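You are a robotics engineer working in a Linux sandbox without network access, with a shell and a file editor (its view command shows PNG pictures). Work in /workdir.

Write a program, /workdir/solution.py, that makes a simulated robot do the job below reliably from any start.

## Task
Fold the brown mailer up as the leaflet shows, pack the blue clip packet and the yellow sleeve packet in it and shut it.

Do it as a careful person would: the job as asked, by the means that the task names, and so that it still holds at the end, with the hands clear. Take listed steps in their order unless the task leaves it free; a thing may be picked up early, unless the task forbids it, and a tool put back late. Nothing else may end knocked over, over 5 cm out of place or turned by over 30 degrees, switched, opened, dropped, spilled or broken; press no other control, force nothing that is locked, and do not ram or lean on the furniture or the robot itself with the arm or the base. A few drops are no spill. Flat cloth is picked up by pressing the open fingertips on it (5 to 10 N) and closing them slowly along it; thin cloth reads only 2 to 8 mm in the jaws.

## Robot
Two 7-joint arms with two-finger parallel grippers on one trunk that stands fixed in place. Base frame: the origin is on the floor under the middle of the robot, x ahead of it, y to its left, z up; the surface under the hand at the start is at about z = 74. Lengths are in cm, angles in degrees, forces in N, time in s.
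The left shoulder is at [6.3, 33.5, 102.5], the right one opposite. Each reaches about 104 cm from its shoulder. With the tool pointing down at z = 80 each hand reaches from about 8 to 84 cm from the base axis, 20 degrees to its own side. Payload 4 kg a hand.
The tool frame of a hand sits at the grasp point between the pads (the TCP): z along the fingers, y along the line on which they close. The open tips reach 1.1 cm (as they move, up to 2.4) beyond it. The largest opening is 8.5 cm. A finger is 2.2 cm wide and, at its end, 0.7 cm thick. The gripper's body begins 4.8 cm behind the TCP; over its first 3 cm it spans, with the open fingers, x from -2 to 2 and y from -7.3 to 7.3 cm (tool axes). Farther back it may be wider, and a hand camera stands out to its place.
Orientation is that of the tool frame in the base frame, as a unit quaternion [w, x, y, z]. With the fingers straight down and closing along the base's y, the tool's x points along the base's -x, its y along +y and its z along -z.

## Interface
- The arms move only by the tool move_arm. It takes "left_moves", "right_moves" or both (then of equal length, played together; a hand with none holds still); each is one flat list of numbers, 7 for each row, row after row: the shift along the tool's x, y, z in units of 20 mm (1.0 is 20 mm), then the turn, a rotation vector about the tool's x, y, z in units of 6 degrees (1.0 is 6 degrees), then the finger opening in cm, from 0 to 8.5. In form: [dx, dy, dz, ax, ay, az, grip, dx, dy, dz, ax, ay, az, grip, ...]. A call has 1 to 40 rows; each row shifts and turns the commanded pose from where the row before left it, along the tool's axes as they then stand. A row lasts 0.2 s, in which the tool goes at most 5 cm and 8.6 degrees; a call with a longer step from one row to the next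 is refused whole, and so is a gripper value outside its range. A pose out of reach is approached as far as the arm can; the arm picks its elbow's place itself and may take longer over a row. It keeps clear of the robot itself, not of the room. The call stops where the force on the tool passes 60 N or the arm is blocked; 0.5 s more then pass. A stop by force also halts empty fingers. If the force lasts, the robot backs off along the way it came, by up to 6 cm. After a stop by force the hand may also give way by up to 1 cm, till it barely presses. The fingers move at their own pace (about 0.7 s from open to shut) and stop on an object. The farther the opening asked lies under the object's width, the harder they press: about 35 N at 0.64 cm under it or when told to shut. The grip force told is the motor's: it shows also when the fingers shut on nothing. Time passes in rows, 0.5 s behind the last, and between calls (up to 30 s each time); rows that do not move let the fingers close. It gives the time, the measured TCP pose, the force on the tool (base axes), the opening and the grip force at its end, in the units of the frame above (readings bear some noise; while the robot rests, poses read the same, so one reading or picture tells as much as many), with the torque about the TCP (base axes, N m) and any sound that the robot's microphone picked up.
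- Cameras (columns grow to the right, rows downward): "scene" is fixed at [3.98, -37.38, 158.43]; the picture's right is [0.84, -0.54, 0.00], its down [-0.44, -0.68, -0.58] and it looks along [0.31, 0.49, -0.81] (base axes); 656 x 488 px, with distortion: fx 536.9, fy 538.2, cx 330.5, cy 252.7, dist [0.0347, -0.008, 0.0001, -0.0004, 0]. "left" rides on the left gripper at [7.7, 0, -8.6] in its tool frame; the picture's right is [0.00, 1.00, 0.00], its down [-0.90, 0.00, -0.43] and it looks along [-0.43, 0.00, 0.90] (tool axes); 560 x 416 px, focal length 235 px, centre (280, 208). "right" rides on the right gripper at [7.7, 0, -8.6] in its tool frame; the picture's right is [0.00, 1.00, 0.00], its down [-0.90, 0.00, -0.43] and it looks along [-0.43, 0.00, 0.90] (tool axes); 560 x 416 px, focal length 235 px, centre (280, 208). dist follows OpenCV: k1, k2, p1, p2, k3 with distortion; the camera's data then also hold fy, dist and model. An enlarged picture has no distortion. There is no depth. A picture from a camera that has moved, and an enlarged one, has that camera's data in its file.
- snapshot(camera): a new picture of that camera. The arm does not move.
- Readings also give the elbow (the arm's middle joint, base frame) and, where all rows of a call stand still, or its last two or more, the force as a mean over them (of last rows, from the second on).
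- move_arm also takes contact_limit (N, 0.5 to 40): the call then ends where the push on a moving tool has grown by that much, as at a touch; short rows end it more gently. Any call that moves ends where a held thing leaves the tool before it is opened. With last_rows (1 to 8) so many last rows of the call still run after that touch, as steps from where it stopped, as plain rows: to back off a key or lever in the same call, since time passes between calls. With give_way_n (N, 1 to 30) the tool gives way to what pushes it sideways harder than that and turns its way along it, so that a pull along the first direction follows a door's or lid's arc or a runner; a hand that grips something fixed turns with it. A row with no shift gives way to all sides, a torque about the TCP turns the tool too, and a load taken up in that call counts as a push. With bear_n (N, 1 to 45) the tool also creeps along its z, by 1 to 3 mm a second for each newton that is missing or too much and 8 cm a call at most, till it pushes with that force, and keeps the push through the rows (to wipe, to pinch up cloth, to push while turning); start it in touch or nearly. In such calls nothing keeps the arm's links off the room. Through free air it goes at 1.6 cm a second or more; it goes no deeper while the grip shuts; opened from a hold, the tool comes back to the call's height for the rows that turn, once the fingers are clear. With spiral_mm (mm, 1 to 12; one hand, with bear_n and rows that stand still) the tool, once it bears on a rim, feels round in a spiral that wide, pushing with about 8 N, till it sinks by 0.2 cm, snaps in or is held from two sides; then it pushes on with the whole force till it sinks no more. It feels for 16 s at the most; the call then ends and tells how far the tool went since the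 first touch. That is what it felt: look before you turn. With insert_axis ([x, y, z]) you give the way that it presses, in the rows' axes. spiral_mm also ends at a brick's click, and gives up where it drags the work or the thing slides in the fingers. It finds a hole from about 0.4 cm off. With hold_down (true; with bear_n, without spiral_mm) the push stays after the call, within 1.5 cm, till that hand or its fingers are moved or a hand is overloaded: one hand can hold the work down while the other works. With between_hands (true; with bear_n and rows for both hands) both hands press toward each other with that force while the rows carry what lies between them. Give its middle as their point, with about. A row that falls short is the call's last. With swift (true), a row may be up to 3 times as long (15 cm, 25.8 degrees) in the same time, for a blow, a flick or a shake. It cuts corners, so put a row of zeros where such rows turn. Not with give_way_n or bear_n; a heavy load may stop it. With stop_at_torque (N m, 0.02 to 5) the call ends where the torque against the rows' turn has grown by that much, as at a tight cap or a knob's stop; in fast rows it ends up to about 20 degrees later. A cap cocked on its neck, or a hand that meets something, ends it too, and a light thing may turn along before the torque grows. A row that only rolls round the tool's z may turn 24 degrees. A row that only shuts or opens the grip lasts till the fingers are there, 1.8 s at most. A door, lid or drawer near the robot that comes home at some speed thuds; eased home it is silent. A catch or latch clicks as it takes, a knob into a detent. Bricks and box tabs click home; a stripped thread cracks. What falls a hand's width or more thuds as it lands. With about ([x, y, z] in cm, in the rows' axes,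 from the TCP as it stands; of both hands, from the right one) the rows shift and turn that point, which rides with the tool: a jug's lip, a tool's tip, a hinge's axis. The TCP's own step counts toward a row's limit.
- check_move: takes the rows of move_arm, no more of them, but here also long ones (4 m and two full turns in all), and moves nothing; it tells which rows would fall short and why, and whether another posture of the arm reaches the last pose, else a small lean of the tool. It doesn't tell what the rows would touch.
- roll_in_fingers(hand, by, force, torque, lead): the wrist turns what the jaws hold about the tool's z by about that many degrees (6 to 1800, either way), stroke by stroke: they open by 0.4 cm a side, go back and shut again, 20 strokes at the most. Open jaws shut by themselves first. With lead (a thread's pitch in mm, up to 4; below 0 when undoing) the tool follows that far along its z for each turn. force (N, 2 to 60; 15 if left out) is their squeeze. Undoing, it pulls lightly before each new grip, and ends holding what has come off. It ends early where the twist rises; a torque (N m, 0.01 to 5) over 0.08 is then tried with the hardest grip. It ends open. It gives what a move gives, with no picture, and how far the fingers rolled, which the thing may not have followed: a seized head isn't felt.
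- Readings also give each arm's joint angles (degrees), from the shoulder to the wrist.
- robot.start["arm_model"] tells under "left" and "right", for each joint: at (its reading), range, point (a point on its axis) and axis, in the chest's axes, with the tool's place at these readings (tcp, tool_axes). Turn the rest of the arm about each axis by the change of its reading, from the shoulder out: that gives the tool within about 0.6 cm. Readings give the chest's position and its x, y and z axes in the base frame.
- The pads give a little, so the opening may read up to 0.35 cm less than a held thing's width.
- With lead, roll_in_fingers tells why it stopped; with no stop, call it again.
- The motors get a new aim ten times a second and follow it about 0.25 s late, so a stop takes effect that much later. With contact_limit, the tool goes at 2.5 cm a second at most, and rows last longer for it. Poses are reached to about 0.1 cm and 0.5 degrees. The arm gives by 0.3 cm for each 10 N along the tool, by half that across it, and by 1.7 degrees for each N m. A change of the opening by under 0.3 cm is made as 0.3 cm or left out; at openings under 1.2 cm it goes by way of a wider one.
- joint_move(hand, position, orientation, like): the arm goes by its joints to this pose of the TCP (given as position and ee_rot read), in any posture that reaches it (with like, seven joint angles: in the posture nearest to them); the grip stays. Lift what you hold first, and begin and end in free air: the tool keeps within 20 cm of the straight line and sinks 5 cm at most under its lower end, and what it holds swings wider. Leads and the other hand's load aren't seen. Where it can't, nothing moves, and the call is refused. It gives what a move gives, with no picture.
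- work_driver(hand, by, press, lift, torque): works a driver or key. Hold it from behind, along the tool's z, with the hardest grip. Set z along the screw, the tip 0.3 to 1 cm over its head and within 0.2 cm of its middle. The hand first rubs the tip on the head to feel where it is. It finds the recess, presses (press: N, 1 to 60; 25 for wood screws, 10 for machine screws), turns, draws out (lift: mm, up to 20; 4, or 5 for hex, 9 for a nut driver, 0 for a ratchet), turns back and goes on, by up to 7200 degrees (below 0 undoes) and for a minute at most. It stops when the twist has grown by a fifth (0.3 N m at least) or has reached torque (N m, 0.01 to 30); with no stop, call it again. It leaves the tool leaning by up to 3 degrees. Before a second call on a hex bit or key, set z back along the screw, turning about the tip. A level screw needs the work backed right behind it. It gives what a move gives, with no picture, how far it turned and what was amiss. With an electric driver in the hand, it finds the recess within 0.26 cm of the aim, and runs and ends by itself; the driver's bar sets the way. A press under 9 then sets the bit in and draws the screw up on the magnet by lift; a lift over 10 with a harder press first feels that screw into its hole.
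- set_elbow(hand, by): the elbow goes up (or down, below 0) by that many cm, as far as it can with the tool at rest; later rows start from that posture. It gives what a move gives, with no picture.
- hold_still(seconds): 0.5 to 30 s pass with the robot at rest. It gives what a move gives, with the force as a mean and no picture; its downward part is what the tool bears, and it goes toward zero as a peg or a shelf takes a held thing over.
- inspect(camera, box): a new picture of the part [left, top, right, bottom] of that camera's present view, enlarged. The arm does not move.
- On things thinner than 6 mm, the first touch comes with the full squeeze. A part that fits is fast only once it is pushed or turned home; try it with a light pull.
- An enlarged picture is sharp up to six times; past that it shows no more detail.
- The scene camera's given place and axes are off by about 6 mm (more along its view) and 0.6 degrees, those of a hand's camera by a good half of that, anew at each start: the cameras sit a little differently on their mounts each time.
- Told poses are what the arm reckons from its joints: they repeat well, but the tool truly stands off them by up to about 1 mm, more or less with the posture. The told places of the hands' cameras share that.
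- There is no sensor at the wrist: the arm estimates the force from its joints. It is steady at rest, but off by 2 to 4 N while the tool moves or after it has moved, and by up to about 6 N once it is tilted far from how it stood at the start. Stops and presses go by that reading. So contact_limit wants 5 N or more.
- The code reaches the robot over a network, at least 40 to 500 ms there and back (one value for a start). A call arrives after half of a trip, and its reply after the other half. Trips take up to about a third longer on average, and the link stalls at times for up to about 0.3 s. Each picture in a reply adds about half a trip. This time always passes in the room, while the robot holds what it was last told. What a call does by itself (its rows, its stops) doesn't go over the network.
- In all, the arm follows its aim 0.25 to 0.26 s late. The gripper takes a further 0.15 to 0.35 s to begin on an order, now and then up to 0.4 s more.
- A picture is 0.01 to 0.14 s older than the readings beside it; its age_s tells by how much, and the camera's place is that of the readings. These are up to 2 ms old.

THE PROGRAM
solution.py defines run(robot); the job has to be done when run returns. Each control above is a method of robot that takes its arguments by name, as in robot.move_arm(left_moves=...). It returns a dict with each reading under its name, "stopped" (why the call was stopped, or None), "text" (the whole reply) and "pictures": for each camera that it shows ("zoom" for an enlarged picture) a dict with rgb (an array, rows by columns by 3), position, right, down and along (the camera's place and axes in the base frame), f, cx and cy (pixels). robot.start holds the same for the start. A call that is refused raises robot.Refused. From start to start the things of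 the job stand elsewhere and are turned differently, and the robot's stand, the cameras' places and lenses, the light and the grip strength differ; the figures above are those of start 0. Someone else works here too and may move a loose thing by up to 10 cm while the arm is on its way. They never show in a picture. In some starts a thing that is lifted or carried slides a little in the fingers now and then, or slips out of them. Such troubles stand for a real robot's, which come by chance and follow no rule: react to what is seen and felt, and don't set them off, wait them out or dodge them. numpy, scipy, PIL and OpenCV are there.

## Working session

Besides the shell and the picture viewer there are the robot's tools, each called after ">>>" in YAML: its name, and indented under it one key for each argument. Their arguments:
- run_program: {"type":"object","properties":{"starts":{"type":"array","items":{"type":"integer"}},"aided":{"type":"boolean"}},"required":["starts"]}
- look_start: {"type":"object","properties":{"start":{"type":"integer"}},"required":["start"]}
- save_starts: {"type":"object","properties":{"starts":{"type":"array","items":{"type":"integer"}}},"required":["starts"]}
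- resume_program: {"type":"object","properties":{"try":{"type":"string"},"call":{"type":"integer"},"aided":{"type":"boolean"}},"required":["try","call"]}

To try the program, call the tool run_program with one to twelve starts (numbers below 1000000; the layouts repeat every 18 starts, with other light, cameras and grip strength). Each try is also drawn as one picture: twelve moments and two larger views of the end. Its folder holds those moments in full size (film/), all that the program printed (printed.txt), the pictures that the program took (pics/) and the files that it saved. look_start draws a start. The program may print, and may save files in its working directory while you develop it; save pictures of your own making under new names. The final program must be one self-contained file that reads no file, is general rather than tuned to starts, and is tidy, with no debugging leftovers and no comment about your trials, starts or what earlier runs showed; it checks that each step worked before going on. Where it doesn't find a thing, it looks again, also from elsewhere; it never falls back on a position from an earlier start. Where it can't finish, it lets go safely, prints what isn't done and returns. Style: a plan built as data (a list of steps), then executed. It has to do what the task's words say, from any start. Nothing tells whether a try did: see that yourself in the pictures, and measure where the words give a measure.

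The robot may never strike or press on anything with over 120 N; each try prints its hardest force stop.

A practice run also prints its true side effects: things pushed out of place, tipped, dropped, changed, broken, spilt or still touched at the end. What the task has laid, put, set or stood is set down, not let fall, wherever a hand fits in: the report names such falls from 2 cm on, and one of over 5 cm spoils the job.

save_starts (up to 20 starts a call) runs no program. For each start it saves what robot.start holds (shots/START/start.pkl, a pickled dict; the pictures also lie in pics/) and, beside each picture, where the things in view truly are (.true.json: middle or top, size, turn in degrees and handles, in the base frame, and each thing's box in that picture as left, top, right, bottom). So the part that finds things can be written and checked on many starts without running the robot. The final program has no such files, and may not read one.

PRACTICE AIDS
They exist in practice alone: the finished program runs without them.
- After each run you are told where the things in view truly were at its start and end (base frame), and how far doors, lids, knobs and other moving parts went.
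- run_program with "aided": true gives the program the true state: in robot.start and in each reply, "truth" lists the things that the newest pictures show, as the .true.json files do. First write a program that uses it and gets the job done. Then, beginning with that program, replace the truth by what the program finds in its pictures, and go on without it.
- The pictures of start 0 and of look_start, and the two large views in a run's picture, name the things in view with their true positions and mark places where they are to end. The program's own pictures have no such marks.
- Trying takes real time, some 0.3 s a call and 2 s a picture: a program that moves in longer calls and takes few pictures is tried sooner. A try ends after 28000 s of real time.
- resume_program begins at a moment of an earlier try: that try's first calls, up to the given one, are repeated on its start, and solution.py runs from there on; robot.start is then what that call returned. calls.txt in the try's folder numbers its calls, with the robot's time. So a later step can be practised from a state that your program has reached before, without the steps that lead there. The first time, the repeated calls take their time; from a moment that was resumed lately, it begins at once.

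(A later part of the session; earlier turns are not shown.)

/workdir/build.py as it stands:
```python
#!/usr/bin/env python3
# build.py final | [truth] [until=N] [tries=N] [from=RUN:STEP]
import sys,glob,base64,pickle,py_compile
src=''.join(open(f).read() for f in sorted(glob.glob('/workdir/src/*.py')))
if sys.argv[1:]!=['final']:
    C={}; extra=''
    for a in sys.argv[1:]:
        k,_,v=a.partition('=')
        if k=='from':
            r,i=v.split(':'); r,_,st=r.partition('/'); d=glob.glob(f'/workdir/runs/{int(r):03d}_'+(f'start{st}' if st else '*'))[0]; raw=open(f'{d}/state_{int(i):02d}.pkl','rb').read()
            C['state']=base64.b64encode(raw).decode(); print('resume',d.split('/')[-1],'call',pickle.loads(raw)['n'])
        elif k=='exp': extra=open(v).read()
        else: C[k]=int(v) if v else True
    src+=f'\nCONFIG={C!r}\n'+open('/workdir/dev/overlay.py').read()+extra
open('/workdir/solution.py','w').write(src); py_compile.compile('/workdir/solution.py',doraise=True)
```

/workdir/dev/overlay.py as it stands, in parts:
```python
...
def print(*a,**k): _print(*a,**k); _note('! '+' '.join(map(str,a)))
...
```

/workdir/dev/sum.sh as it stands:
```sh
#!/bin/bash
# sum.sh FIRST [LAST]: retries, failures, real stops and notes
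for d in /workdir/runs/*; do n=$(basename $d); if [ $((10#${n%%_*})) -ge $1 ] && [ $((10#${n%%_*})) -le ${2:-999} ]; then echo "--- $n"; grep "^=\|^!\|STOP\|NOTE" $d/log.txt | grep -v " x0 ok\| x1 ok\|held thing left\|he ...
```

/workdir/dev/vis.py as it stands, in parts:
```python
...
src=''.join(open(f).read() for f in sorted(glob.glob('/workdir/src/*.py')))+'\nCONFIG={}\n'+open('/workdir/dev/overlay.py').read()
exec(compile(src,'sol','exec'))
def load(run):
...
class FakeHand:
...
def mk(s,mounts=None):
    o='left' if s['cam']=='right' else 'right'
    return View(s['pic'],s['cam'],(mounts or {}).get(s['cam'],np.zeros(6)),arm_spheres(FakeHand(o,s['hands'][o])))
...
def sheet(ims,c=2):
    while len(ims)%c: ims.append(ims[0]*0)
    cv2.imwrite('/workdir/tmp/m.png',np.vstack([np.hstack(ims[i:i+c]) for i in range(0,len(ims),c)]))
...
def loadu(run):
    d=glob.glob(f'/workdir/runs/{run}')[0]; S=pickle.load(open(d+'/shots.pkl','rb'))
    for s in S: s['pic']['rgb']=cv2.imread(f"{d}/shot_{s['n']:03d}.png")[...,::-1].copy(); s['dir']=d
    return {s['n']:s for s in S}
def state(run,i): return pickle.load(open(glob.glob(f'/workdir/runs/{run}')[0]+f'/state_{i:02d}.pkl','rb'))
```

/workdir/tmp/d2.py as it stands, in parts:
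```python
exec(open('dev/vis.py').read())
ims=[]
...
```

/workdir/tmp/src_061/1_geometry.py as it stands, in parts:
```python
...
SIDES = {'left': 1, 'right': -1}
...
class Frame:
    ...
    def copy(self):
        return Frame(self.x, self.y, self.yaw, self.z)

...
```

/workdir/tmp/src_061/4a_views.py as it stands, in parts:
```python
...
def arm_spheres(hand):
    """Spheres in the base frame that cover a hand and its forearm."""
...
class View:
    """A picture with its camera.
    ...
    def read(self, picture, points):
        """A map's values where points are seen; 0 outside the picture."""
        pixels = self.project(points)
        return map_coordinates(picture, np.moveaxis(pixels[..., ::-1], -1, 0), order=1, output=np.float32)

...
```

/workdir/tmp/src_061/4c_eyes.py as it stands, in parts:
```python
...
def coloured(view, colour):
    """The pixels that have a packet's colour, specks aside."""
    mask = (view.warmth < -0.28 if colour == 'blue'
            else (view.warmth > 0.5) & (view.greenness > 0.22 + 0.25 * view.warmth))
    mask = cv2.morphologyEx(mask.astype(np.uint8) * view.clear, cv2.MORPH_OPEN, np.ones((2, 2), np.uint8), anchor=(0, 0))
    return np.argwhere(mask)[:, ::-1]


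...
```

View /workdir/tmp/m.png

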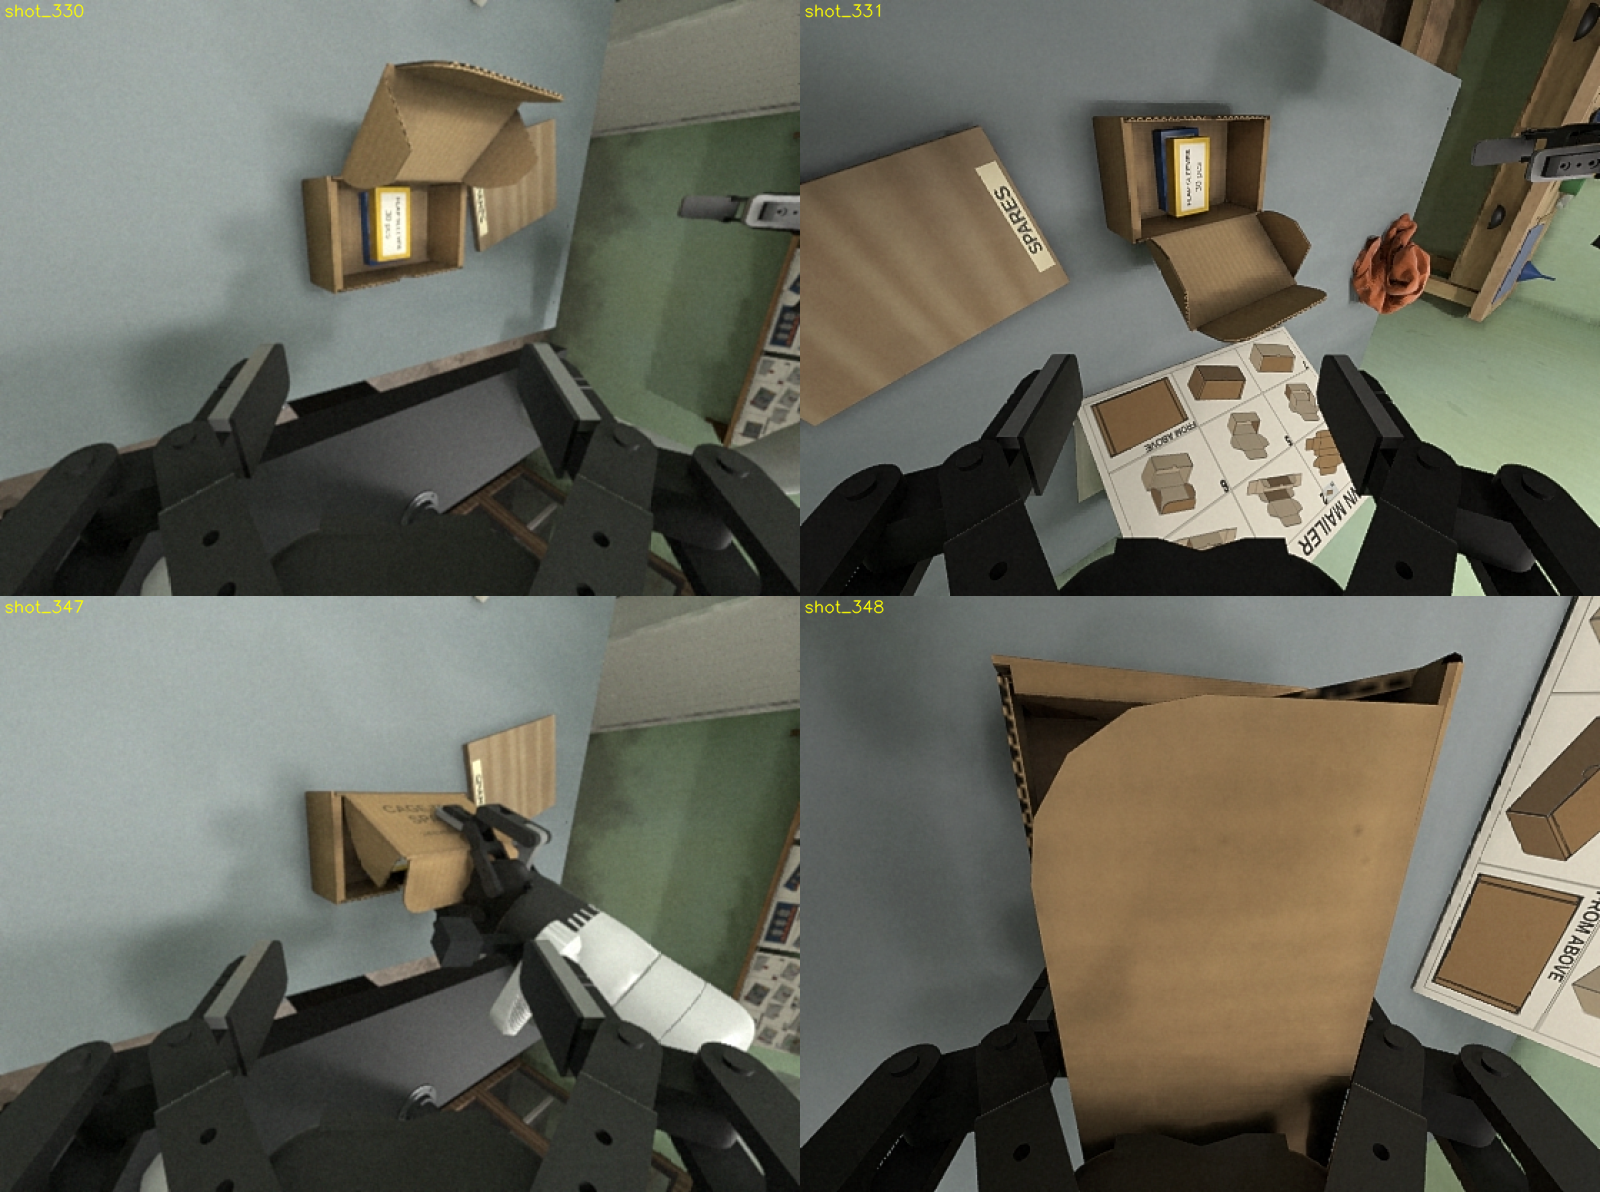

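```bash
cd /workdir; ./build.py from=61/60:15 tries=1
```

```text
resume 061_start60 call 331
```

>>> resume_program:
  try: "061_start60"
  call: 331
  aided: true

```text
start 60: the program ran to its end; ended at 709 s after 22 calls; force stops 0; side effects: none; picture: runs/062_start60/film.png
truly, at the start (base frame, cm): brown mailer middle [40.9, 18.2, 74.1], turned -68.0 degrees; blue clip packet middle [53.1, -19.0, 76.2], turned -158.0 degrees; brown mailer inside top [41.3, 18.3, 74.3], turned -68.0 degrees; yellow sleeve packet middle [49.7, -10.7, 76.2], turned -158.0 degrees; brown mailer left back ear middle [44.2, 31.1, 74.1], turned to 0.0 degrees (shut 90.0, open 0.0); brown mailer left lid wing middle [52.0, 33.4, 74.1], turned to 0.0 degrees (shut 90.0, open 0.0); brown mailer left outer wall middle [36.4, 29.1, 74.1], turned to -0.0 degrees (shut 90.0, open 0.0); brown mailer back wall middle [48.4, 21.3, 74.1], turned to -0.0 degrees (shut 90.0, open 0.0); brown mailer left wall top middle [35.2, 32.1, 74.1], turned to -0.0 degrees (shut 90.0, open 0.0); brown mailer lid middle [55.7, 24.3, 74.1], turned to -0.0 degrees (shut 90.0, open 0.0); brown mailer left inner wall middle [33.9, 35.1, 74.1], turned to -0.0 degrees (shut 90.0, open 0.0); spares work board middle [51.0, -13.9, 74.7], turned -158.0 degrees; brown mailer left front ear middle [29.4, 25.1, 74.1], turned to -0.0 degrees (shut 90.0, open 0.0); brown mailer tuck flap middle [62.7, 27.1, 74.1], turned to -0.0 degrees (shut 90.0, open 0.0); brown mailer front wall middle [33.4, 15.1, 74.1], turned to 0.0 degrees (shut 90.0, open 0.0); brown mailer right inner wall middle [47.8, 1.3, 74.1], turned to -0.0 degrees (shut 90.0, open 0.0)
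truly, at the end (base frame, cm): brown mailer middle [39.8, 10.1, 74.1], turned -103.0 degrees; blue clip packet middle [39.8, 9.9, 75.1], turned 169.0 degrees; brown mailer inside top [40.2, 10.0, 74.3], turned -103.0 degrees; yellow sleeve packet middle [40.4, 10.0, 76.8], turned 167.0 degrees; brown mailer right lid wing middle [40.4, 1.4, 84.8], turned to 72.5 degrees (shut 90.0, open 0.0); brown mailer left lid wing middle [43.9, 16.7, 84.8], turned to 98.9 degrees (shut 90.0, open 0.0); brown mailer tuck flap middle [41.6, 9.7, 91.2], turned to 54.3 degrees (shut 90.0, open 0.0); brown mailer left wall top middle [41.8, 18.4, 80.0], turned to 92.5 degrees (shut 90.0, open 0.0); brown mailer right wall top middle [37.9, 1.8, 80.0], turned to 94.9 degrees (shut 90.0, open 0.0); brown mailer lid middle [44.3, 9.0, 85.0], turned to 5.0 degrees (shut 90.0, open 0.0); brown mailer left front ear middle [39.0, 19.0, 77.0], turned to 90.0 degrees (shut 90.0, open 0.0); brown mailer left outer wall middle [41.9, 18.7, 77.1], turned to 89.6 degrees (shut 90.0, open 0.0); brown mailer left inner wall middle [41.7, 18.0, 77.2], turned to 86.8 degrees (shut 90.0, open 0.0); brown mailer right outer wall middle [37.8, 1.5, 77.1], turned to 89.6 degrees (shut 90.0, open 0.0); brown mailer right inner wall middle [38.0, 2.2, 77.1], turned to 84.4 degrees (shut 90.0, open 0.0); brown mailer front wall middle [34.8, 11.3, 77.1], turned to 90.1 degrees (shut 90.0, open 0.0)
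truly, parts that move: brown mailer left back ear turns from 90 (shut) to 0 (open) degrees: 0 at the start, -76.5 to 163.8 on the way, 90 at the end; brown mailer left lid wing turns from 90 (shut) to 0 (open) degrees: 0 at the start, 0 to 167.2 on the way, 98.9 at the end; brown mailer left outer wall turns from 90 (shut) to 0 (open) degrees: -0 at the start, -0 to 90.6 on the way, 89.6 at the end; brown mailer back wall turns from 90 (shut) to 0 (open) degrees: -0 at the start, -0 to 160.6 on the way, 90.9 at the end; brown mailer left wall top turns from 90 (shut) to 0 (open) degrees: -0 at the start, -0 to 98.7 on the way, 92.5 at the end; brown mailer lid turns from 90 (shut) to 0 (open) degrees: -0 at the start, -77.7 to 26.6 on the way, 5 at the end; brown mailer left inner wall turns from 90 (shut) to 0 (open) degrees: -0 at the start, -0.1 to 104.2 on the way, 86.8 at the end; brown mailer left front ear turns from 90 (shut) to 0 (open) degrees: -0 at the start, -49.5 to 162.6 on the way, 90 at the end
Could not shut the lid this time: the right hand stopped: it fell short
Not done: shut the lid
```

```bash
cd /workdir; cat runs/062_start60/log.txt | sed 's/ q([^)]*) s[-0-9]*//' | cut -c1-230; grep -n "^= 12\|^= 1[01]\|^= [89]" runs/061_start60/log.txt | cut -c1-200
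```

```text
## 15 shut the lid @331
= + make room for the lid @331 x0 ok t664 (42.9,12.0,6.0) FR=91 BA=90 LI=-42 FL=54 lfe=101 lbe=82 lw=100 lo=90 lt=96 li=84 rfe=83 rbe=100 rw=99 ro=89 rt=96 ri=84
# try 1 shut the lid at (42.9,12.0,6.0) FR=91 BA=90 LI=-42 FL=54 lfe=101 lbe=82 lw=100 lo=90 lt=96 li=84 rfe=83 rbe=100 rw=99 ro=89 rt=96 ri=84
332 move t668 l15 (-0.07,9.48,7.49) F(-1,1,-0) w7.0/0 M(-0.0,-0.0)y0 FR=90 BA=89 LI=-41 FL=53 lfe=90 lbe=90 lw=99 lo=90 lt=94 li=85 rt=92 ri=88
333 snap t668
~ @333 check True 0.1s d(-0.1,-0.0,-0.2) q1.00 err(-0.06,-0.02,-0.10) 
334 move t669 l1 (0.01,9.58,6.28) F(-2,2,-0) w7.0/0 M(0.1,-0.0)y0 FR=90 BA=89 LI=-41 FL=53 lfe=90 lbe=90 lw=99 lo=90 lt=94 li=85 rt=92 ri=88
335 move t671 l3 (0.12,9.50,5.87) F(-4,1,27) w7.5/11 M(0.1,-0.0)y0 FR=90 BA=89 LI=-41 FL=53 lfe=89 lbe=89 lw=99 lo=90 lt=94 li=85 rt=92 ri=88
336 snap t671
~ @336 check True 0.1s d(-0.0,0.0,-0.0) q0.99 err(-0.06,-0.02,-0.10) 
337 move t675 r18 (15.76,-0.46,17.57) F(-0,3,-0) w4.6/0 M(0.1,-0.0)y0 FR=90 BA=89 LI=-41 FL=53 lfe=90 lbe=90 lw=99 lo=90 lt=94 li=85 rw=72 rt=92
338 move t680 r22 (-1.13,-0.48,13.38) F(5,-1,9) w4.7/4 M(0.1,-0.0)y0 FR=90 BA=91 LI=26 FL=91 lfe=90 lbe=90 lw=99 lo=90 lt=94 li=85 rw=72 rt=96
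339 move t682 r3 (-0.69,-0.43,12.71) F(10,-0,19) w4.3/9 M(0.1,-0.0)y0 FR=90 BA=91 LI=26 FL=103 lfe=90 lbe=90 lw=99 lo=90 lt=94 li=85 rw=71 rt=96
340 move t683 r2 (-0.13,-0.39,12.18) F(7,-1,20) w3.8/8 M(0.1,-0.0)y0 FR=90 BA=91 LI=26 FL=116 lfe=90 lbe=90 lw=99 lo=90 lt=94 li=85 rw=70 rt=96
341 move t685 r2 (-0.35,-0.37,11.96) F(10,-1,32) w4.6/20 M(0.1,-0.0)y0 FR=90 BA=91 LI=27 FL=116 lfe=90 lbe=90 lw=99 lo=90 lt=94 li=85 rw=70 rt=97
! Could not shut the lid this time: the right hand stopped: it fell short
342 move t686 r4 (-0.72,-0.43,10.59) F(9,1,14) w6.4/8 M(0.1,-0.0)y0 FR=90 BA=91 LI=26 FL=65 lfe=90 lbe=90 lw=99 lo=90 lt=94 li=85 rw=70 rt=96
343 move t688 r6 (-2.99,-0.74,14.42) F(2,1,1) w6.1/0 M(-2.7,-1.1)y-23 FR=90 BA=91 LI=18 FL=54 lfe=90 lbe=90 lw=99 lo=90 lt=93 li=86 rw=72 rt=95 STOP stopped in row 3 (left hand): the held thing left the tool; the commanded pose is
344 move t689 r5 (-3.70,-0.95,21.98) F(2,1,-1) w6.1/0 M(-3.1,-1.5)y-20 FR=90 BA=91 LI=5 FL=54 lfe=90 lbe=90 lw=99 lo=90 lt=92 li=87 rw=72 rt=95
345 move t692 r12 (2.34,-17.23,26.92) F(1,4,-1) w8.5/0 M(-3.1,-1.5)y-20 FR=90 BA=91 LI=5 FL=54 lfe=90 lbe=90 lw=99 lo=90 lt=92 li=87 rw=72 ri=84
346 join t695 r0 (2.34,-17.31,26.77) F(2,3,2) w8.5/0
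347 move t696 l3 (0.03,9.56,3.15) F(-1,-0,1) w8.5/0 M(-3.2,-1.6)y-19 FR=90 BA=91 LI=5 FL=54 lfe=90 lbe=90 lw=99 lo=90 lt=92 li=87 rw=72 ri=84
348 move t698 l10 (-0.03,12.35,21.97) F(-1,1,0) w8.5/0 M(-3.2,-1.6)y-19 FR=90 BA=91 LI=5 FL=54 lfe=90 lbe=90 lw=99 lo=90 lt=92 li=87 rw=72 rt=95
349 move t702 l13 (-2.14,16.40,25.52) F(-1,3,0) w8.5/0 M(-3.2,-1.6)y-19 LI=5 FL=54 lfe=90 lbe=90 lw=99 lo=90 lt=92 li=87 rbe=90 rw=72 ro=90 rt=95
350 snap t702
351 snap t702
! @351 track True 4.1s d(-3.2,-1.7,-18.9) q0.99 err(-0.01,-0.02,0.17) lo=6 rw=27
= 15 shut the lid @331 x1 FAILED t702 (39.8,10.1,-13.2) FR=91 BA=91 LI=4 FL=55 lfe=101 lbe=83 lw=100 lo=96 lt=96 li=84 rfe=84 rbe=101 rw=99 ro=90 rt=96 ri=83
352 move t708 l3 (-4.50,15.78,25.56) F(-1,2,1) w8.5/0 M(-0.0,0.0)y0 LI=5 FL=54 lfe=90 lbe=90 lw=99 lo=90 lt=92 li=87 rbe=90 rw=72 ro=90 rt=95
353 move t709 r3 (4.71,-16.82,26.74) F(1,3,1) w8.5/0 M(-0.0,0.0)y0 LI=5 FL=54 lfe=90 lbe=90 lw=99 lo=90 lt=92 li=87 rbe=90 rw=72 ro=90 rt=95
! Not done: shut the lid
249:= 8 roll the right side in @127 x1 ok t371 (39.7,24.3,7.5) FR=89 BA=89 LI=-38 lfe=95 lbe=96 rfe=83 rbe=98 ro=90 rt=94 ri=85
294:= 9 roll the left side in @183 x1 ok t441 (39.9,24.3,7.1) FR=90 BA=90 LI=-39 lfe=98 lbe=83 lo=89 lt=94 li=85 rfe=84 rbe=99 ro=90 rt=94 ri=85
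315:= 10 fold the left wing @220 x1 ok t480 (39.9,24.4,7.3) FR=91 BA=90 LI=-41 lfe=99 lbe=83 lw=99 lo=90 lt=94 li=85 rfe=83 rbe=99 ro=90 rt=95 ri=84
339:= 11 fold the flap @234 x1 ok t515 (40.0,24.4,7.4) FR=91 BA=91 LI=-42 FL=56 lfe=99 lbe=83 lw=100 lo=90 lt=95 li=84 rfe=83 rbe=100 ro=90 rt=95 ri=84
362:= 12 fold the right wing @251 x1 ok t556 (40.1,24.3,7.6) FR=90 BA=90 LI=-42 FL=54 lfe=100 lbe=83 lw=100 lo=89 lt=95 li=84 rfe=83 rbe=100 rw=100 ro=90 rt=96 ri=84
```

View /workdir/runs/062_start60/film.png

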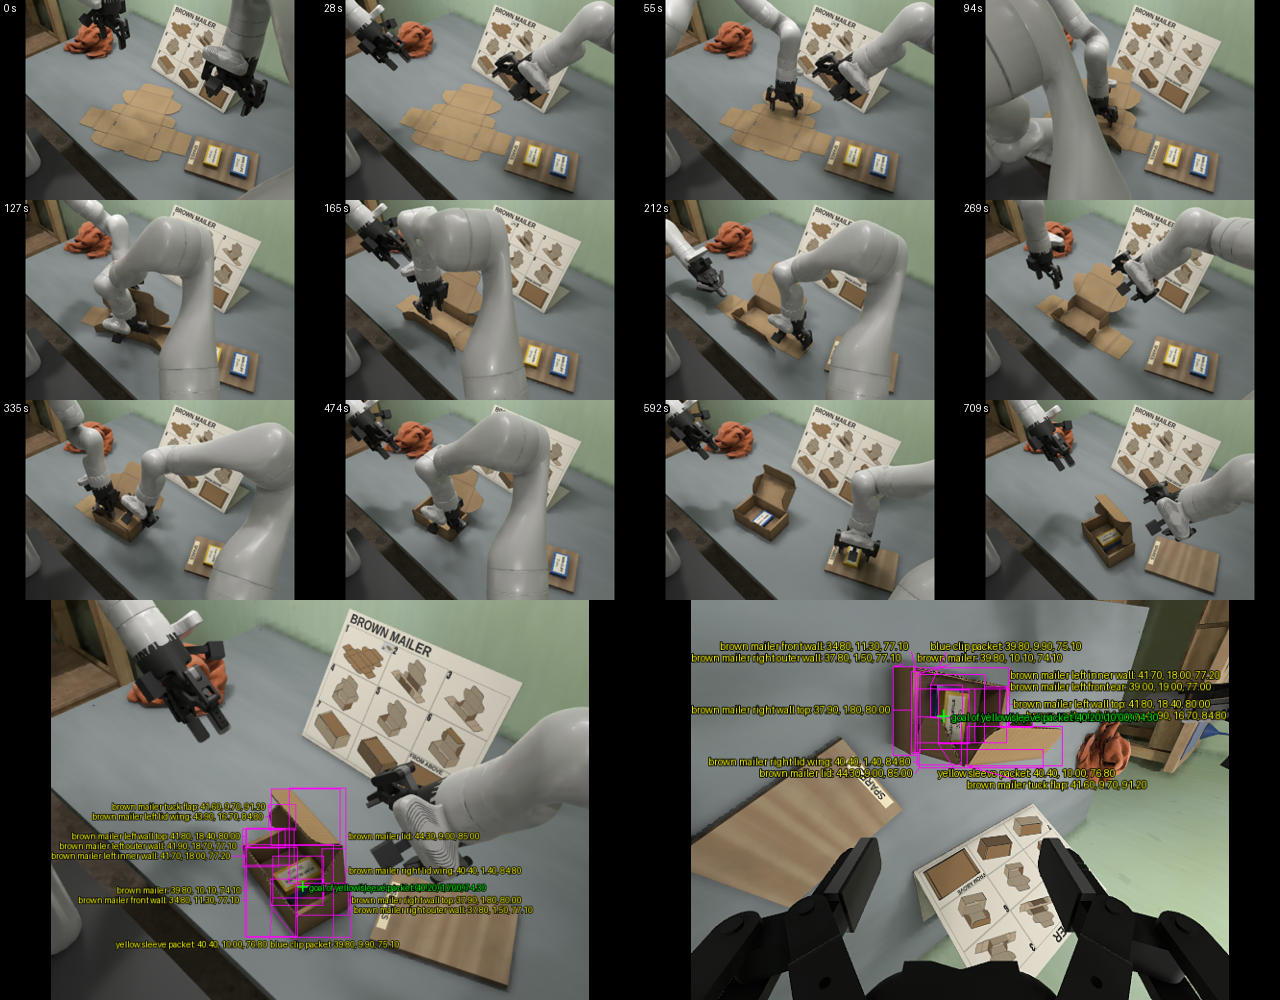

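```bash
cd /workdir; sed -n '/^## 13/,/^## 15/p' runs/061_start60/log.txt | sed 's/ q([^)]*) s[-0-9]*//; s/ FR=.*//' | grep -v snap | cut -c1-130 | head -70; cat > tmp/d3.py <<'E'
exec(open('dev/vis.py').read())
ims=[]
import re
for st in (55,59,60,66,69,71):
    run=f'061_start{st}'; S=loadu(run); M=state(run,13)['eyes']['mounts']; L=open(f'runs/{run}/log.txt').read().split('\n')
    for i,l in enumerate(L):
        if ' slide ' in l:
            n=int(L[i-1].split()[0]); c=l.split()[2]; s=S[n]; v=mk(s,M); a=s['pic']['rgb'][...,::-1].copy(); px=coloured(v,c); b=a.copy(); b[px[:,1],px[:,0]]=(255,0,255)
            if c=='blue' and st not in(55,59): continue
            im=np.vstack([a[130:400,160:400],b[130:400,160:400]]); cv2.putText(im,f'{st} '+l[l.index('['):],(2,14),0,.45,(0,255,255),1); ims.append(im)
sheet(ims,5)
E
OMP_NUM_THREADS=1 python3 tmp/d3.py
```

```text
## 13 pack the blue packet @267
= + make room for the lid @267 x0 ok t556 (40.1,24.3,7.6)
# try 1 pack the blue packet at (40.1,24.3,7.6)
268 move t561 r10 (6.97,-44.91,8.69) F(2,1,2) w7.6/0
~ blue (53.2,-19.1,21.9,75.4) True
270 move t565 r4 (7.22,-44.80,1.98) F(3,1,1) w7.6/0
271 move t567 r7 (7.25,-44.82,1.78) F(-0,1,0) w5.0/16
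272 move t568 r2 (7.19,-44.82,4.45) F(1,1,-1) w5.0/16
273 move t572 r15 (-4.54,-14.04,7.93) F(1,-0,-0) w5.0/16
~ @274 check True 0.1s d(-0.0,-0.0,0.1) q0.97
275 move t574 r8 (-0.14,0.01,7.88) F(2,-0,-1) w5.0/16
~ slide blue [-0.02  0.26  2.83]
277 move t576 r1 (0.15,0.02,7.90) F(2,1,0) w5.0/16
278 move t579 r5 (0.07,-0.06,1.48) F(1,2,-1) w5.0/17
279 move t580 r4 (0.11,0.02,0.39) F(2,2,1) w5.0/17 STOP stopped in row 4 (right hand): the force on the tool changed by as much as
280 move t582 r4 (0.10,0.02,0.33) F(2,3,1) w6.4/0
281 move t583 r3 (0.10,0.05,9.39) F(2,2,-0) w6.4/0
282 move t585 r7 (2.35,-17.39,26.77) F(2,1,0) w8.5/0
~ @284 track True 0.1s d(0.0,0.0,-0.1) q0.99
= 13 pack the blue packet @267 x1 ok t585 (40.2,24.4,7.5)
## 14 pack the yellow packet @284
= + make room for the lid @284 x0 ok t585 (40.2,24.4,7.5)
# try 1 pack the yellow packet at (40.2,24.4,7.5)
285 move t588 r8 (4.77,-36.30,8.72) F(3,2,-0) w7.2/0
~ yellow (49.8,-10.8,23.0,75.4) True
287 move t592 r4 (4.95,-36.15,2.11) F(1,0,0) w7.2/0
288 move t594 r7 (4.97,-36.13,1.85) F(0,-0,-2) w4.6/17
289 move t596 r2 (4.90,-36.07,4.49) F(0,2,-1) w4.6/16
290 move t598 r12 (-4.55,-13.92,8.12) F(2,-0,-1) w4.6/17
~ @291 check True 0.1s d(-0.0,-0.0,0.1) q0.97
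292 move t601 r8 (0.00,0.04,8.10) F(2,2,-1) w4.6/17
! slide yellow [-0.32  1.6  -6.83]
294 move t606 r16 (4.80,-36.07,8.96) F(1,2,-1) w4.6/16
295 move t609 r5 (4.78,-36.09,2.84) F(1,1,-1) w4.6/17
296 move t610 r4 (4.82,-36.14,1.87) F(1,1,1) w4.6/16 STOP stopped in row 4 (right hand): the force on the tool changed by as much 
297 move t612 r4 (4.84,-36.13,1.74) F(1,1,0) w6.0/0
298 move t613 r3 (4.83,-36.14,10.87) F(0,1,-0) w6.0/0
! Could not pack the yellow packet this time: the yellow packet has shifted in the fingers
299 move t614 r3 (4.82,-36.10,10.79) F(2,2,2) w7.5/0
300 move t616 r6 (4.77,-36.13,21.88) F(2,1,-1) w7.5/0
301 move t618 r7 (2.36,-17.30,26.84) F(3,1,1) w8.3/0
302 move t619 l2 (-2.14,16.31,25.54) F(-1,1,1) w8.4/0
~ @304 track True 0.5s d(2.8,-18.6,-0.5) q0.93
# try 1 make room for the lid at (45.5,6.3,7.1)
305 move t624 r12 (-5.25,-2.89,11.52) F(3,2,2) w4.5/0
~ @306 check True 0.1s d(0.0,-0.0,0.4) q0.97
307 move t627 r8 (-5.27,-2.95,2.57) F(1,-0,0) w0.3/23
~ @308 check True 0.1s d(-0.1,0.0,0.3) q0.98
309 move t630 r9 (-6.96,3.19,2.54) F(4,1,1) w0.3/24
310 move t633 r8 (-5.21,-3.03,11.54) F(4,1,1) w4.5/0
311 move t637 r13 (2.34,-17.27,26.75) F(0,3,0) w8.5/0
312 move t638 l5 (-2.20,16.26,25.61) F(-1,-0,1) w8.4/0
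~ @314 track True 0.2s d(-0.1,0.0,0.0) q1.00
= + make room for the lid @304 x1 ok t638 (42.9,12.0,6.0)
# try 2 pack the yellow packet at (42.9,12.0,6.0)
315 move t642 r7 (4.39,-23.46,8.77) F(2,1,1) w7.2/0
~ yellow (49.8,-11.0,22.7,75.4) True
317 move t645 r5 (4.49,-23.57,1.95) F(2,0,2) w7.2/0
318 move t648 r7 (4.44,-23.60,1.79) F(3,1,1) w4.6/16
319 move t649 r2 (4.50,-23.58,4.41) F(2,2,0) w4.6/16
320 move t651 r7 (-4.51,-13.91,8.04) F(2,-0,-2) w4.6/17
~ @321 check True 0.1s d(-0.0,0.0,0.1) q1.00
322 move t654 r8 (-0.03,-0.03,8.02) F(1,0,0) w4.6/16
! slide yellow [-0.34  1.32 -5.03]
324 move t655 r1 (0.51,-0.01,8.03) F(-0,0,-0) w4.6/17
325 move t657 r4 (0.49,-0.04,3.30) F(2,2,1) w4.6/16
326 move t659 r4 (0.50,0.04,2.41) F(2,2,1) w4.6/17 STOP stopped in row 4 (right hand): the force on the tool changed by as much as
327 move t660 r4 (0.48,-0.02,2.30) F(3,-0,0) w6.0/0
328 move t662 r3 (0.49,-0.05,11.34) F(2,1,-1) w6.0/0
329 move t664 r7 (2.28,-17.29,26.85) F(2,3,2) w8.5/0
```

View /workdir/tmp/m.png

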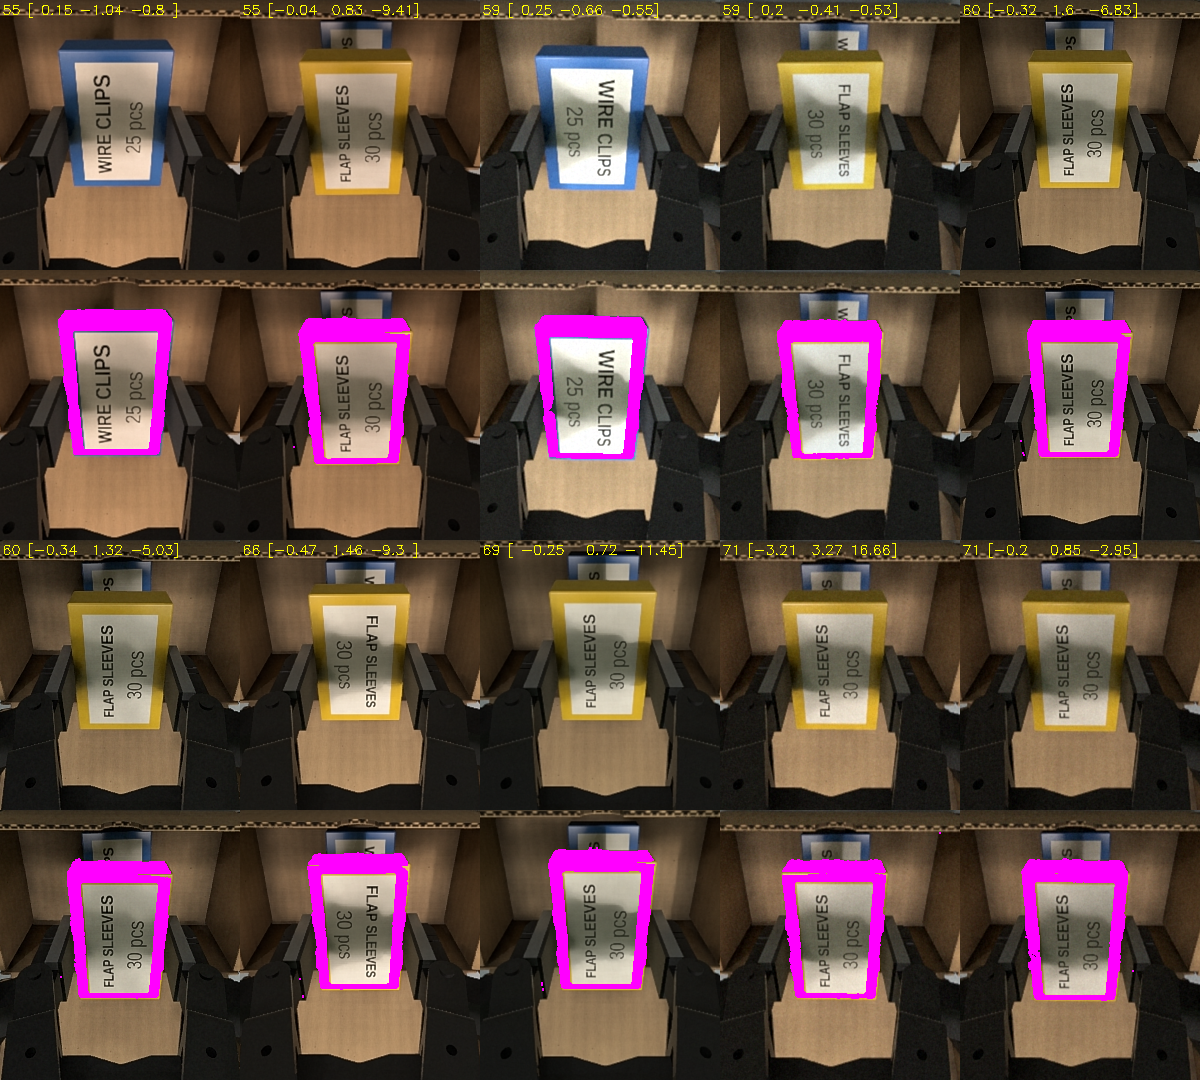

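```bash
cd /workdir; cat > tmp/d4.py <<'E'
exec(open('dev/vis.py').read().replace("exec(compile(src,","src=src.replace('self.light, self.warmth = green, warmth - tint','self.light, self.warmth = green, warmth - tint; self.dbg=(tint,np.median(self.read(greenness, table[abs(tints - tint) < 0.03])),np.sum(abs(tints - tint) < 0.03),len(tints))')\nexec(compile(src,"))
import warnings; warnings.simplefilter('ignore')
for st in (55,60,67,71):
    S=loadu(f'061_start{st}')
    for cam in SIDES:
        R=np.array([(n,*mk(s).dbg) for n,s in S.items() if s['cam']==cam])
        print(st,cam,'tint',np.percentile(R[:,1],[0,10,50,90,100]),'gr',np.nanpercentile(R[:,2],[0,10,50,90,100]),'n',np.percentile(R[:,3],[0,10,50]))
        print('    odd',[(int(r[0]),round(r[1],2),round(r[2],2),int(r[3]),int(r[4])) for r in R if abs(r[1]-np.median(R[:,1]))>.05 or not abs(r[2]-np.nanmedian(R[:,2]))<.04])
E
OMP_NUM_THREADS=1 python3 tmp/d4.py | sed 's/np.float64//g'; cat runs/061_start55/printed.txt | head; dev/sum.sh 61 61 | grep -v "^!.*slide" | sed -n '/start55/,/start56/p'
```

```text
55 left tint [0.03 0.03 0.03 0.04 0.04] gr [0.05 0.06 0.06 0.06 0.07] n [225.  303.9 454. ]
    odd []
55 right tint [0.1  0.11 0.12 0.12 0.12] gr [-0.01 -0.01 -0.01 -0.    0.01] n [173.  212.9 277.5]
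    odd []
60 left tint [-0.04 -0.04 -0.04 -0.04 -0.03] gr [0.09 0.1  0.1  0.11 0.11] n [183.  299.9 516. ]
    odd []
60 right tint [-0.03 -0.02 -0.02 -0.01 -0.01] gr [0.06 0.06 0.06 0.07 0.07] n [ 96.  152.4 252. ]
    odd []
67 left tint [0.02 0.03 0.03 0.03 0.03] gr [0.   0.01 0.02 0.02 0.02] n [258. 359. 525.]
    odd []
67 right tint [-0.02 -0.02 -0.02 -0.01 -0.01] gr [0.02 0.02 0.03 0.04 0.05] n [120. 204. 266.]
    odd []
71 left tint [0.02 0.02 0.02 0.03 0.03] gr [0.07 0.08 0.08 0.09 0.09] n [196.  291.4 433. ]
    odd []
71 right tint [0.   0.   0.   0.01 0.01] gr [0.03 0.03 0.03 0.05 0.06] n [140.  163.6 324. ]
    odd []
numpy/_core/fromnumeric.py:3860: RuntimeWarning: Mean of empty slice.
  return _methods._mean(a, axis=axis, dtype=dtype,
numpy/_core/_methods.py:144: RuntimeWarning: invalid value encountered in divide
  ret = ret.dtype.type(ret / rcount)
The mailer is folded, packed and shut.
--- 061_start55
= 2 make room for the front wall @15 x2 ok t52 (36.8,14.1,6.0) 
= 9 roll the left side in @207 x2 ok t507 (44.3,18.5,6.5) FR=90 BA=89 LI=-37 lfe=84 lbe=84 lo=89 lt=93 li=93 rfe=85 rbe=85 ro=90 rt=89 ri=90
! The mailer is folded, packed and shut.
--- 061_start56
```

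```bash
cd /workdir; head -14 runs/061_start55/log.txt | cut -c1-120; grep "^# try 2 roll" runs/061_start55/log.txt; cat > tmp/d5.py <<'E'
exec(open('dev/vis.py').read().replace("exec(compile(src,","src=src.replace('self.light, self.warmth = green, warmth - tint','self.light, self.warmth = green, warmth - tint; self.dbg=(tint,np.median(self.read(greenness, table[abs(tints - tint) < 0.03])),np.sum(abs(tints - tint) < 0.03),len(tints))')\nexec(compile(src,"))
import warnings; warnings.simplefilter('ignore')
ims=[]
for st in (54,55,56,58,59,60,62,64,66,67,69,71):
    S=loadu(f'061_start{st}')
    for n,s in S.items():
        if s['cam']=='scene':
            v=View(s['pic'],'scene',np.zeros(6),[x for o in SIDES for x in arm_spheres(FakeHand(o,s['hands'][o]))]); print(st,n,np.array(v.dbg))
            if st in(55,59): a=s['pic']['rgb'][...,::-1].copy(); a[v.clear==0]=a[v.clear==0]*.6+np.array([90,0,0]); ims.append(cv2.resize(a,None,fx=.7,fy=.7))
sheet(ims,4)
E
OMP_NUM_THREADS=1 python3 tmp/d5.py; sed -n '/^## 9/,/^# try 2/p' runs/061_start55/log.txt | sed 's/ q([^)]*) s[-0-9]*//' | cut -c1-130 | tail -32
```

```text
## 0 find the blank @0
# try 1 find the blank at (0.0,0.0,0.0) 
1 snap t0
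~ @1 search True 1.1s d(39.0,20.4,-10.5)
2 join t10 l0 (-3.78,16.05,25.58) F(0,1,-0) w8.5/0 q(107,66,11) s49
3 join t14 r0 (3.97,-16.97,26.78) F(-5,2,-0) w8.5/0 q(112,28,122) s35
4 move t15 l2 (-3.73,16.10,25.58) F(0,0,0) w8.5/0 q(107,66,11) s49
5 move t16 r2 (3.93,-17.02,26.79) F(-5,1,-1) w8.5/0 q(112,28,123) s36
6 snap t16
7 snap t16
~ @7 track True 0.2s d(0.1,0.7,-0.1) q0.92
8 snap t16
9 snap t16
~ @9 track True 0.2s d(0.0,-0.0,0.0) q0.92
# try 2 roll the left side in at (44.1,18.4,6.4) FR=89 BA=89 LI=-37 lfe=88 lbe=86 lo=51 lt=48 li=68 rfe=84 rbe=84 ro=89 rt=90 ri=90
54 1 [  -0.09    0.04  460.   1101.  ]
54 11 [ -0.1    0.05 471.   942.  ]
55 1 [  -0.01    0.07  579.   1171.  ]
55 10 [  0.05   0.02 773.   831.  ]
56 1 [   0.02    0.06  444.   1164.  ]
56 10 [  0.1   -0.01 294.   803.  ]
58 1 [   0.03    0.09  577.   1046.  ]
58 10 [   0.03    0.09  575.   1009.  ]
59 1 [   0.01    0.05  681.   1196.  ]
59 10 [   0.01    0.04  614.   1071.  ]
60 1 [ -0.11   0.08 448.   925.  ]
60 10 [ -0.11   0.08 470.   893.  ]
62 1 [   0.      0.04  549.   1196.  ]
62 11 [  0.     0.05 555.   915.  ]
64 1 [ -0.02   0.02 409.   976.  ]
64 10 [ -0.02   0.03 456.   967.  ]
66 1 [   0.07    0.09  391.   1031.  ]
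66 10 [  0.07   0.09 532.   901.  ]
67 1 [   0.06    0.03  622.   1142.  ]
67 10 [  0.07   0.01 261.   554.  ]
69 1 [  -0.04    0.07  582.   1123.  ]
69 10 [ -0.04   0.07 435.   933.  ]
71 1 [  -0.11    0.    633.   1174.  ]
71 10 [ -0.11  -0.01 315.   692.  ]
219 move t407 l4 (-0.04,19.63,1.82) F(0,2,0) w5.0/0
220 move t412 l23 (-0.05,7.90,10.50) F(1,1,0) w0.0/23
221 move t414 l5 (0.10,7.14,5.86) F(-0,2,3) w5.2/0
222 move t415 l4 (0.10,7.06,4.87) F(-2,-0,3) w4.5/1
223 move t417 l3 (0.01,7.71,5.23) F(2,0,1) w3.0/1 STOP stopped in row 3 (left hand): the held thing left the tool; the commanded p
224 move t418 l1 (0.02,7.71,5.14) F(0,-0,2) w3.0/1
225 move t420 l3 (0.12,8.31,5.61) F(-0,1,2) w2.8/0 STOP stopped in row 3 (left hand): the held thing left the tool; the commanded 
226 move t421 l1 (0.09,8.28,5.68) F(1,1,2) w2.0/3
227 move t423 l3 (0.10,7.98,4.95) F(0,2,6) w2.2/1
228 move t425 l4 (0.01,7.64,3.44) F(-1,0,4) w2.8/2
229 move t426 l5 (0.04,7.41,1.97) F(1,3,4) w3.3/2
230 move t428 l3 (0.01,7.76,1.63) F(0,2,4) w2.5/7
231 move t429 l2 (0.02,7.86,1.62) F(-0,-2,7) w2.4/14
232 move t430 l2 (0.03,8.05,1.65) F(-1,-3,10) w2.1/22
233 move t431 l4 (0.03,8.09,1.65) F(-2,-3,10) w2.0/22
234 move t434 l4 (-0.07,8.37,1.30) F(-0,0,-1) w1.4/1
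235 move t436 l4 (-0.04,8.43,1.30) F(1,1,-1) w3.0/0
236 move t438 l6 (-0.01,8.43,8.47) F(1,-0,0) w0.0/23
237 move t439 l1 (-0.03,8.34,6.56) F(1,0,-1) w0.0/23
238 move t441 l6 (0.10,8.11,6.29) F(-3,-1,29) w0.0/23
239 move t443 l5 (0.09,18.36,13.91) F(0,-0,-0) w0.0/23
240 move t445 l6 (-2.23,16.39,25.63) F(-0,1,0) w8.5/0
241 join t447 l0 (-2.11,16.28,25.60) F(-0,0,-0) w8.5/0
242 move t448 r2 (-0.04,-4.65,0.46) F(-1,3,3) w0.0/20
243 move t450 r4 (-0.05,-4.64,11.27) F(-3,2,2) w0.0/20
244 move t454 r15 (2.31,-17.36,26.57) F(-3,4,1) w8.5/0
245 snap t454
246 snap t454
~ @246 track True 4.3s d(0.2,-0.0,-0.6) q0.82
= + make room for the sides @246 x0 ok t454 (44.1,18.4,6.4) FR=89 BA=89 LI=-37 lfe=88 lbe=86 lo=51 lt=48 li=68 rfe=84 rbe=84 ro=89
= + fold the left ears in @246 x0 ok t454 (44.1,18.4,6.4) FR=89 BA=89 LI=-37 lfe=88 lbe=86 lo=51 lt=48 li=68 rfe=84 rbe=84 ro=89 r
# try 2 roll the left side in at (44.1,18.4,6.4) FR=89 BA=89 LI=-37 lfe=88 lbe=86 lo=51 lt=48 li=68 rfe=84 rbe=84 ro=89 rt=90 ri=9
```

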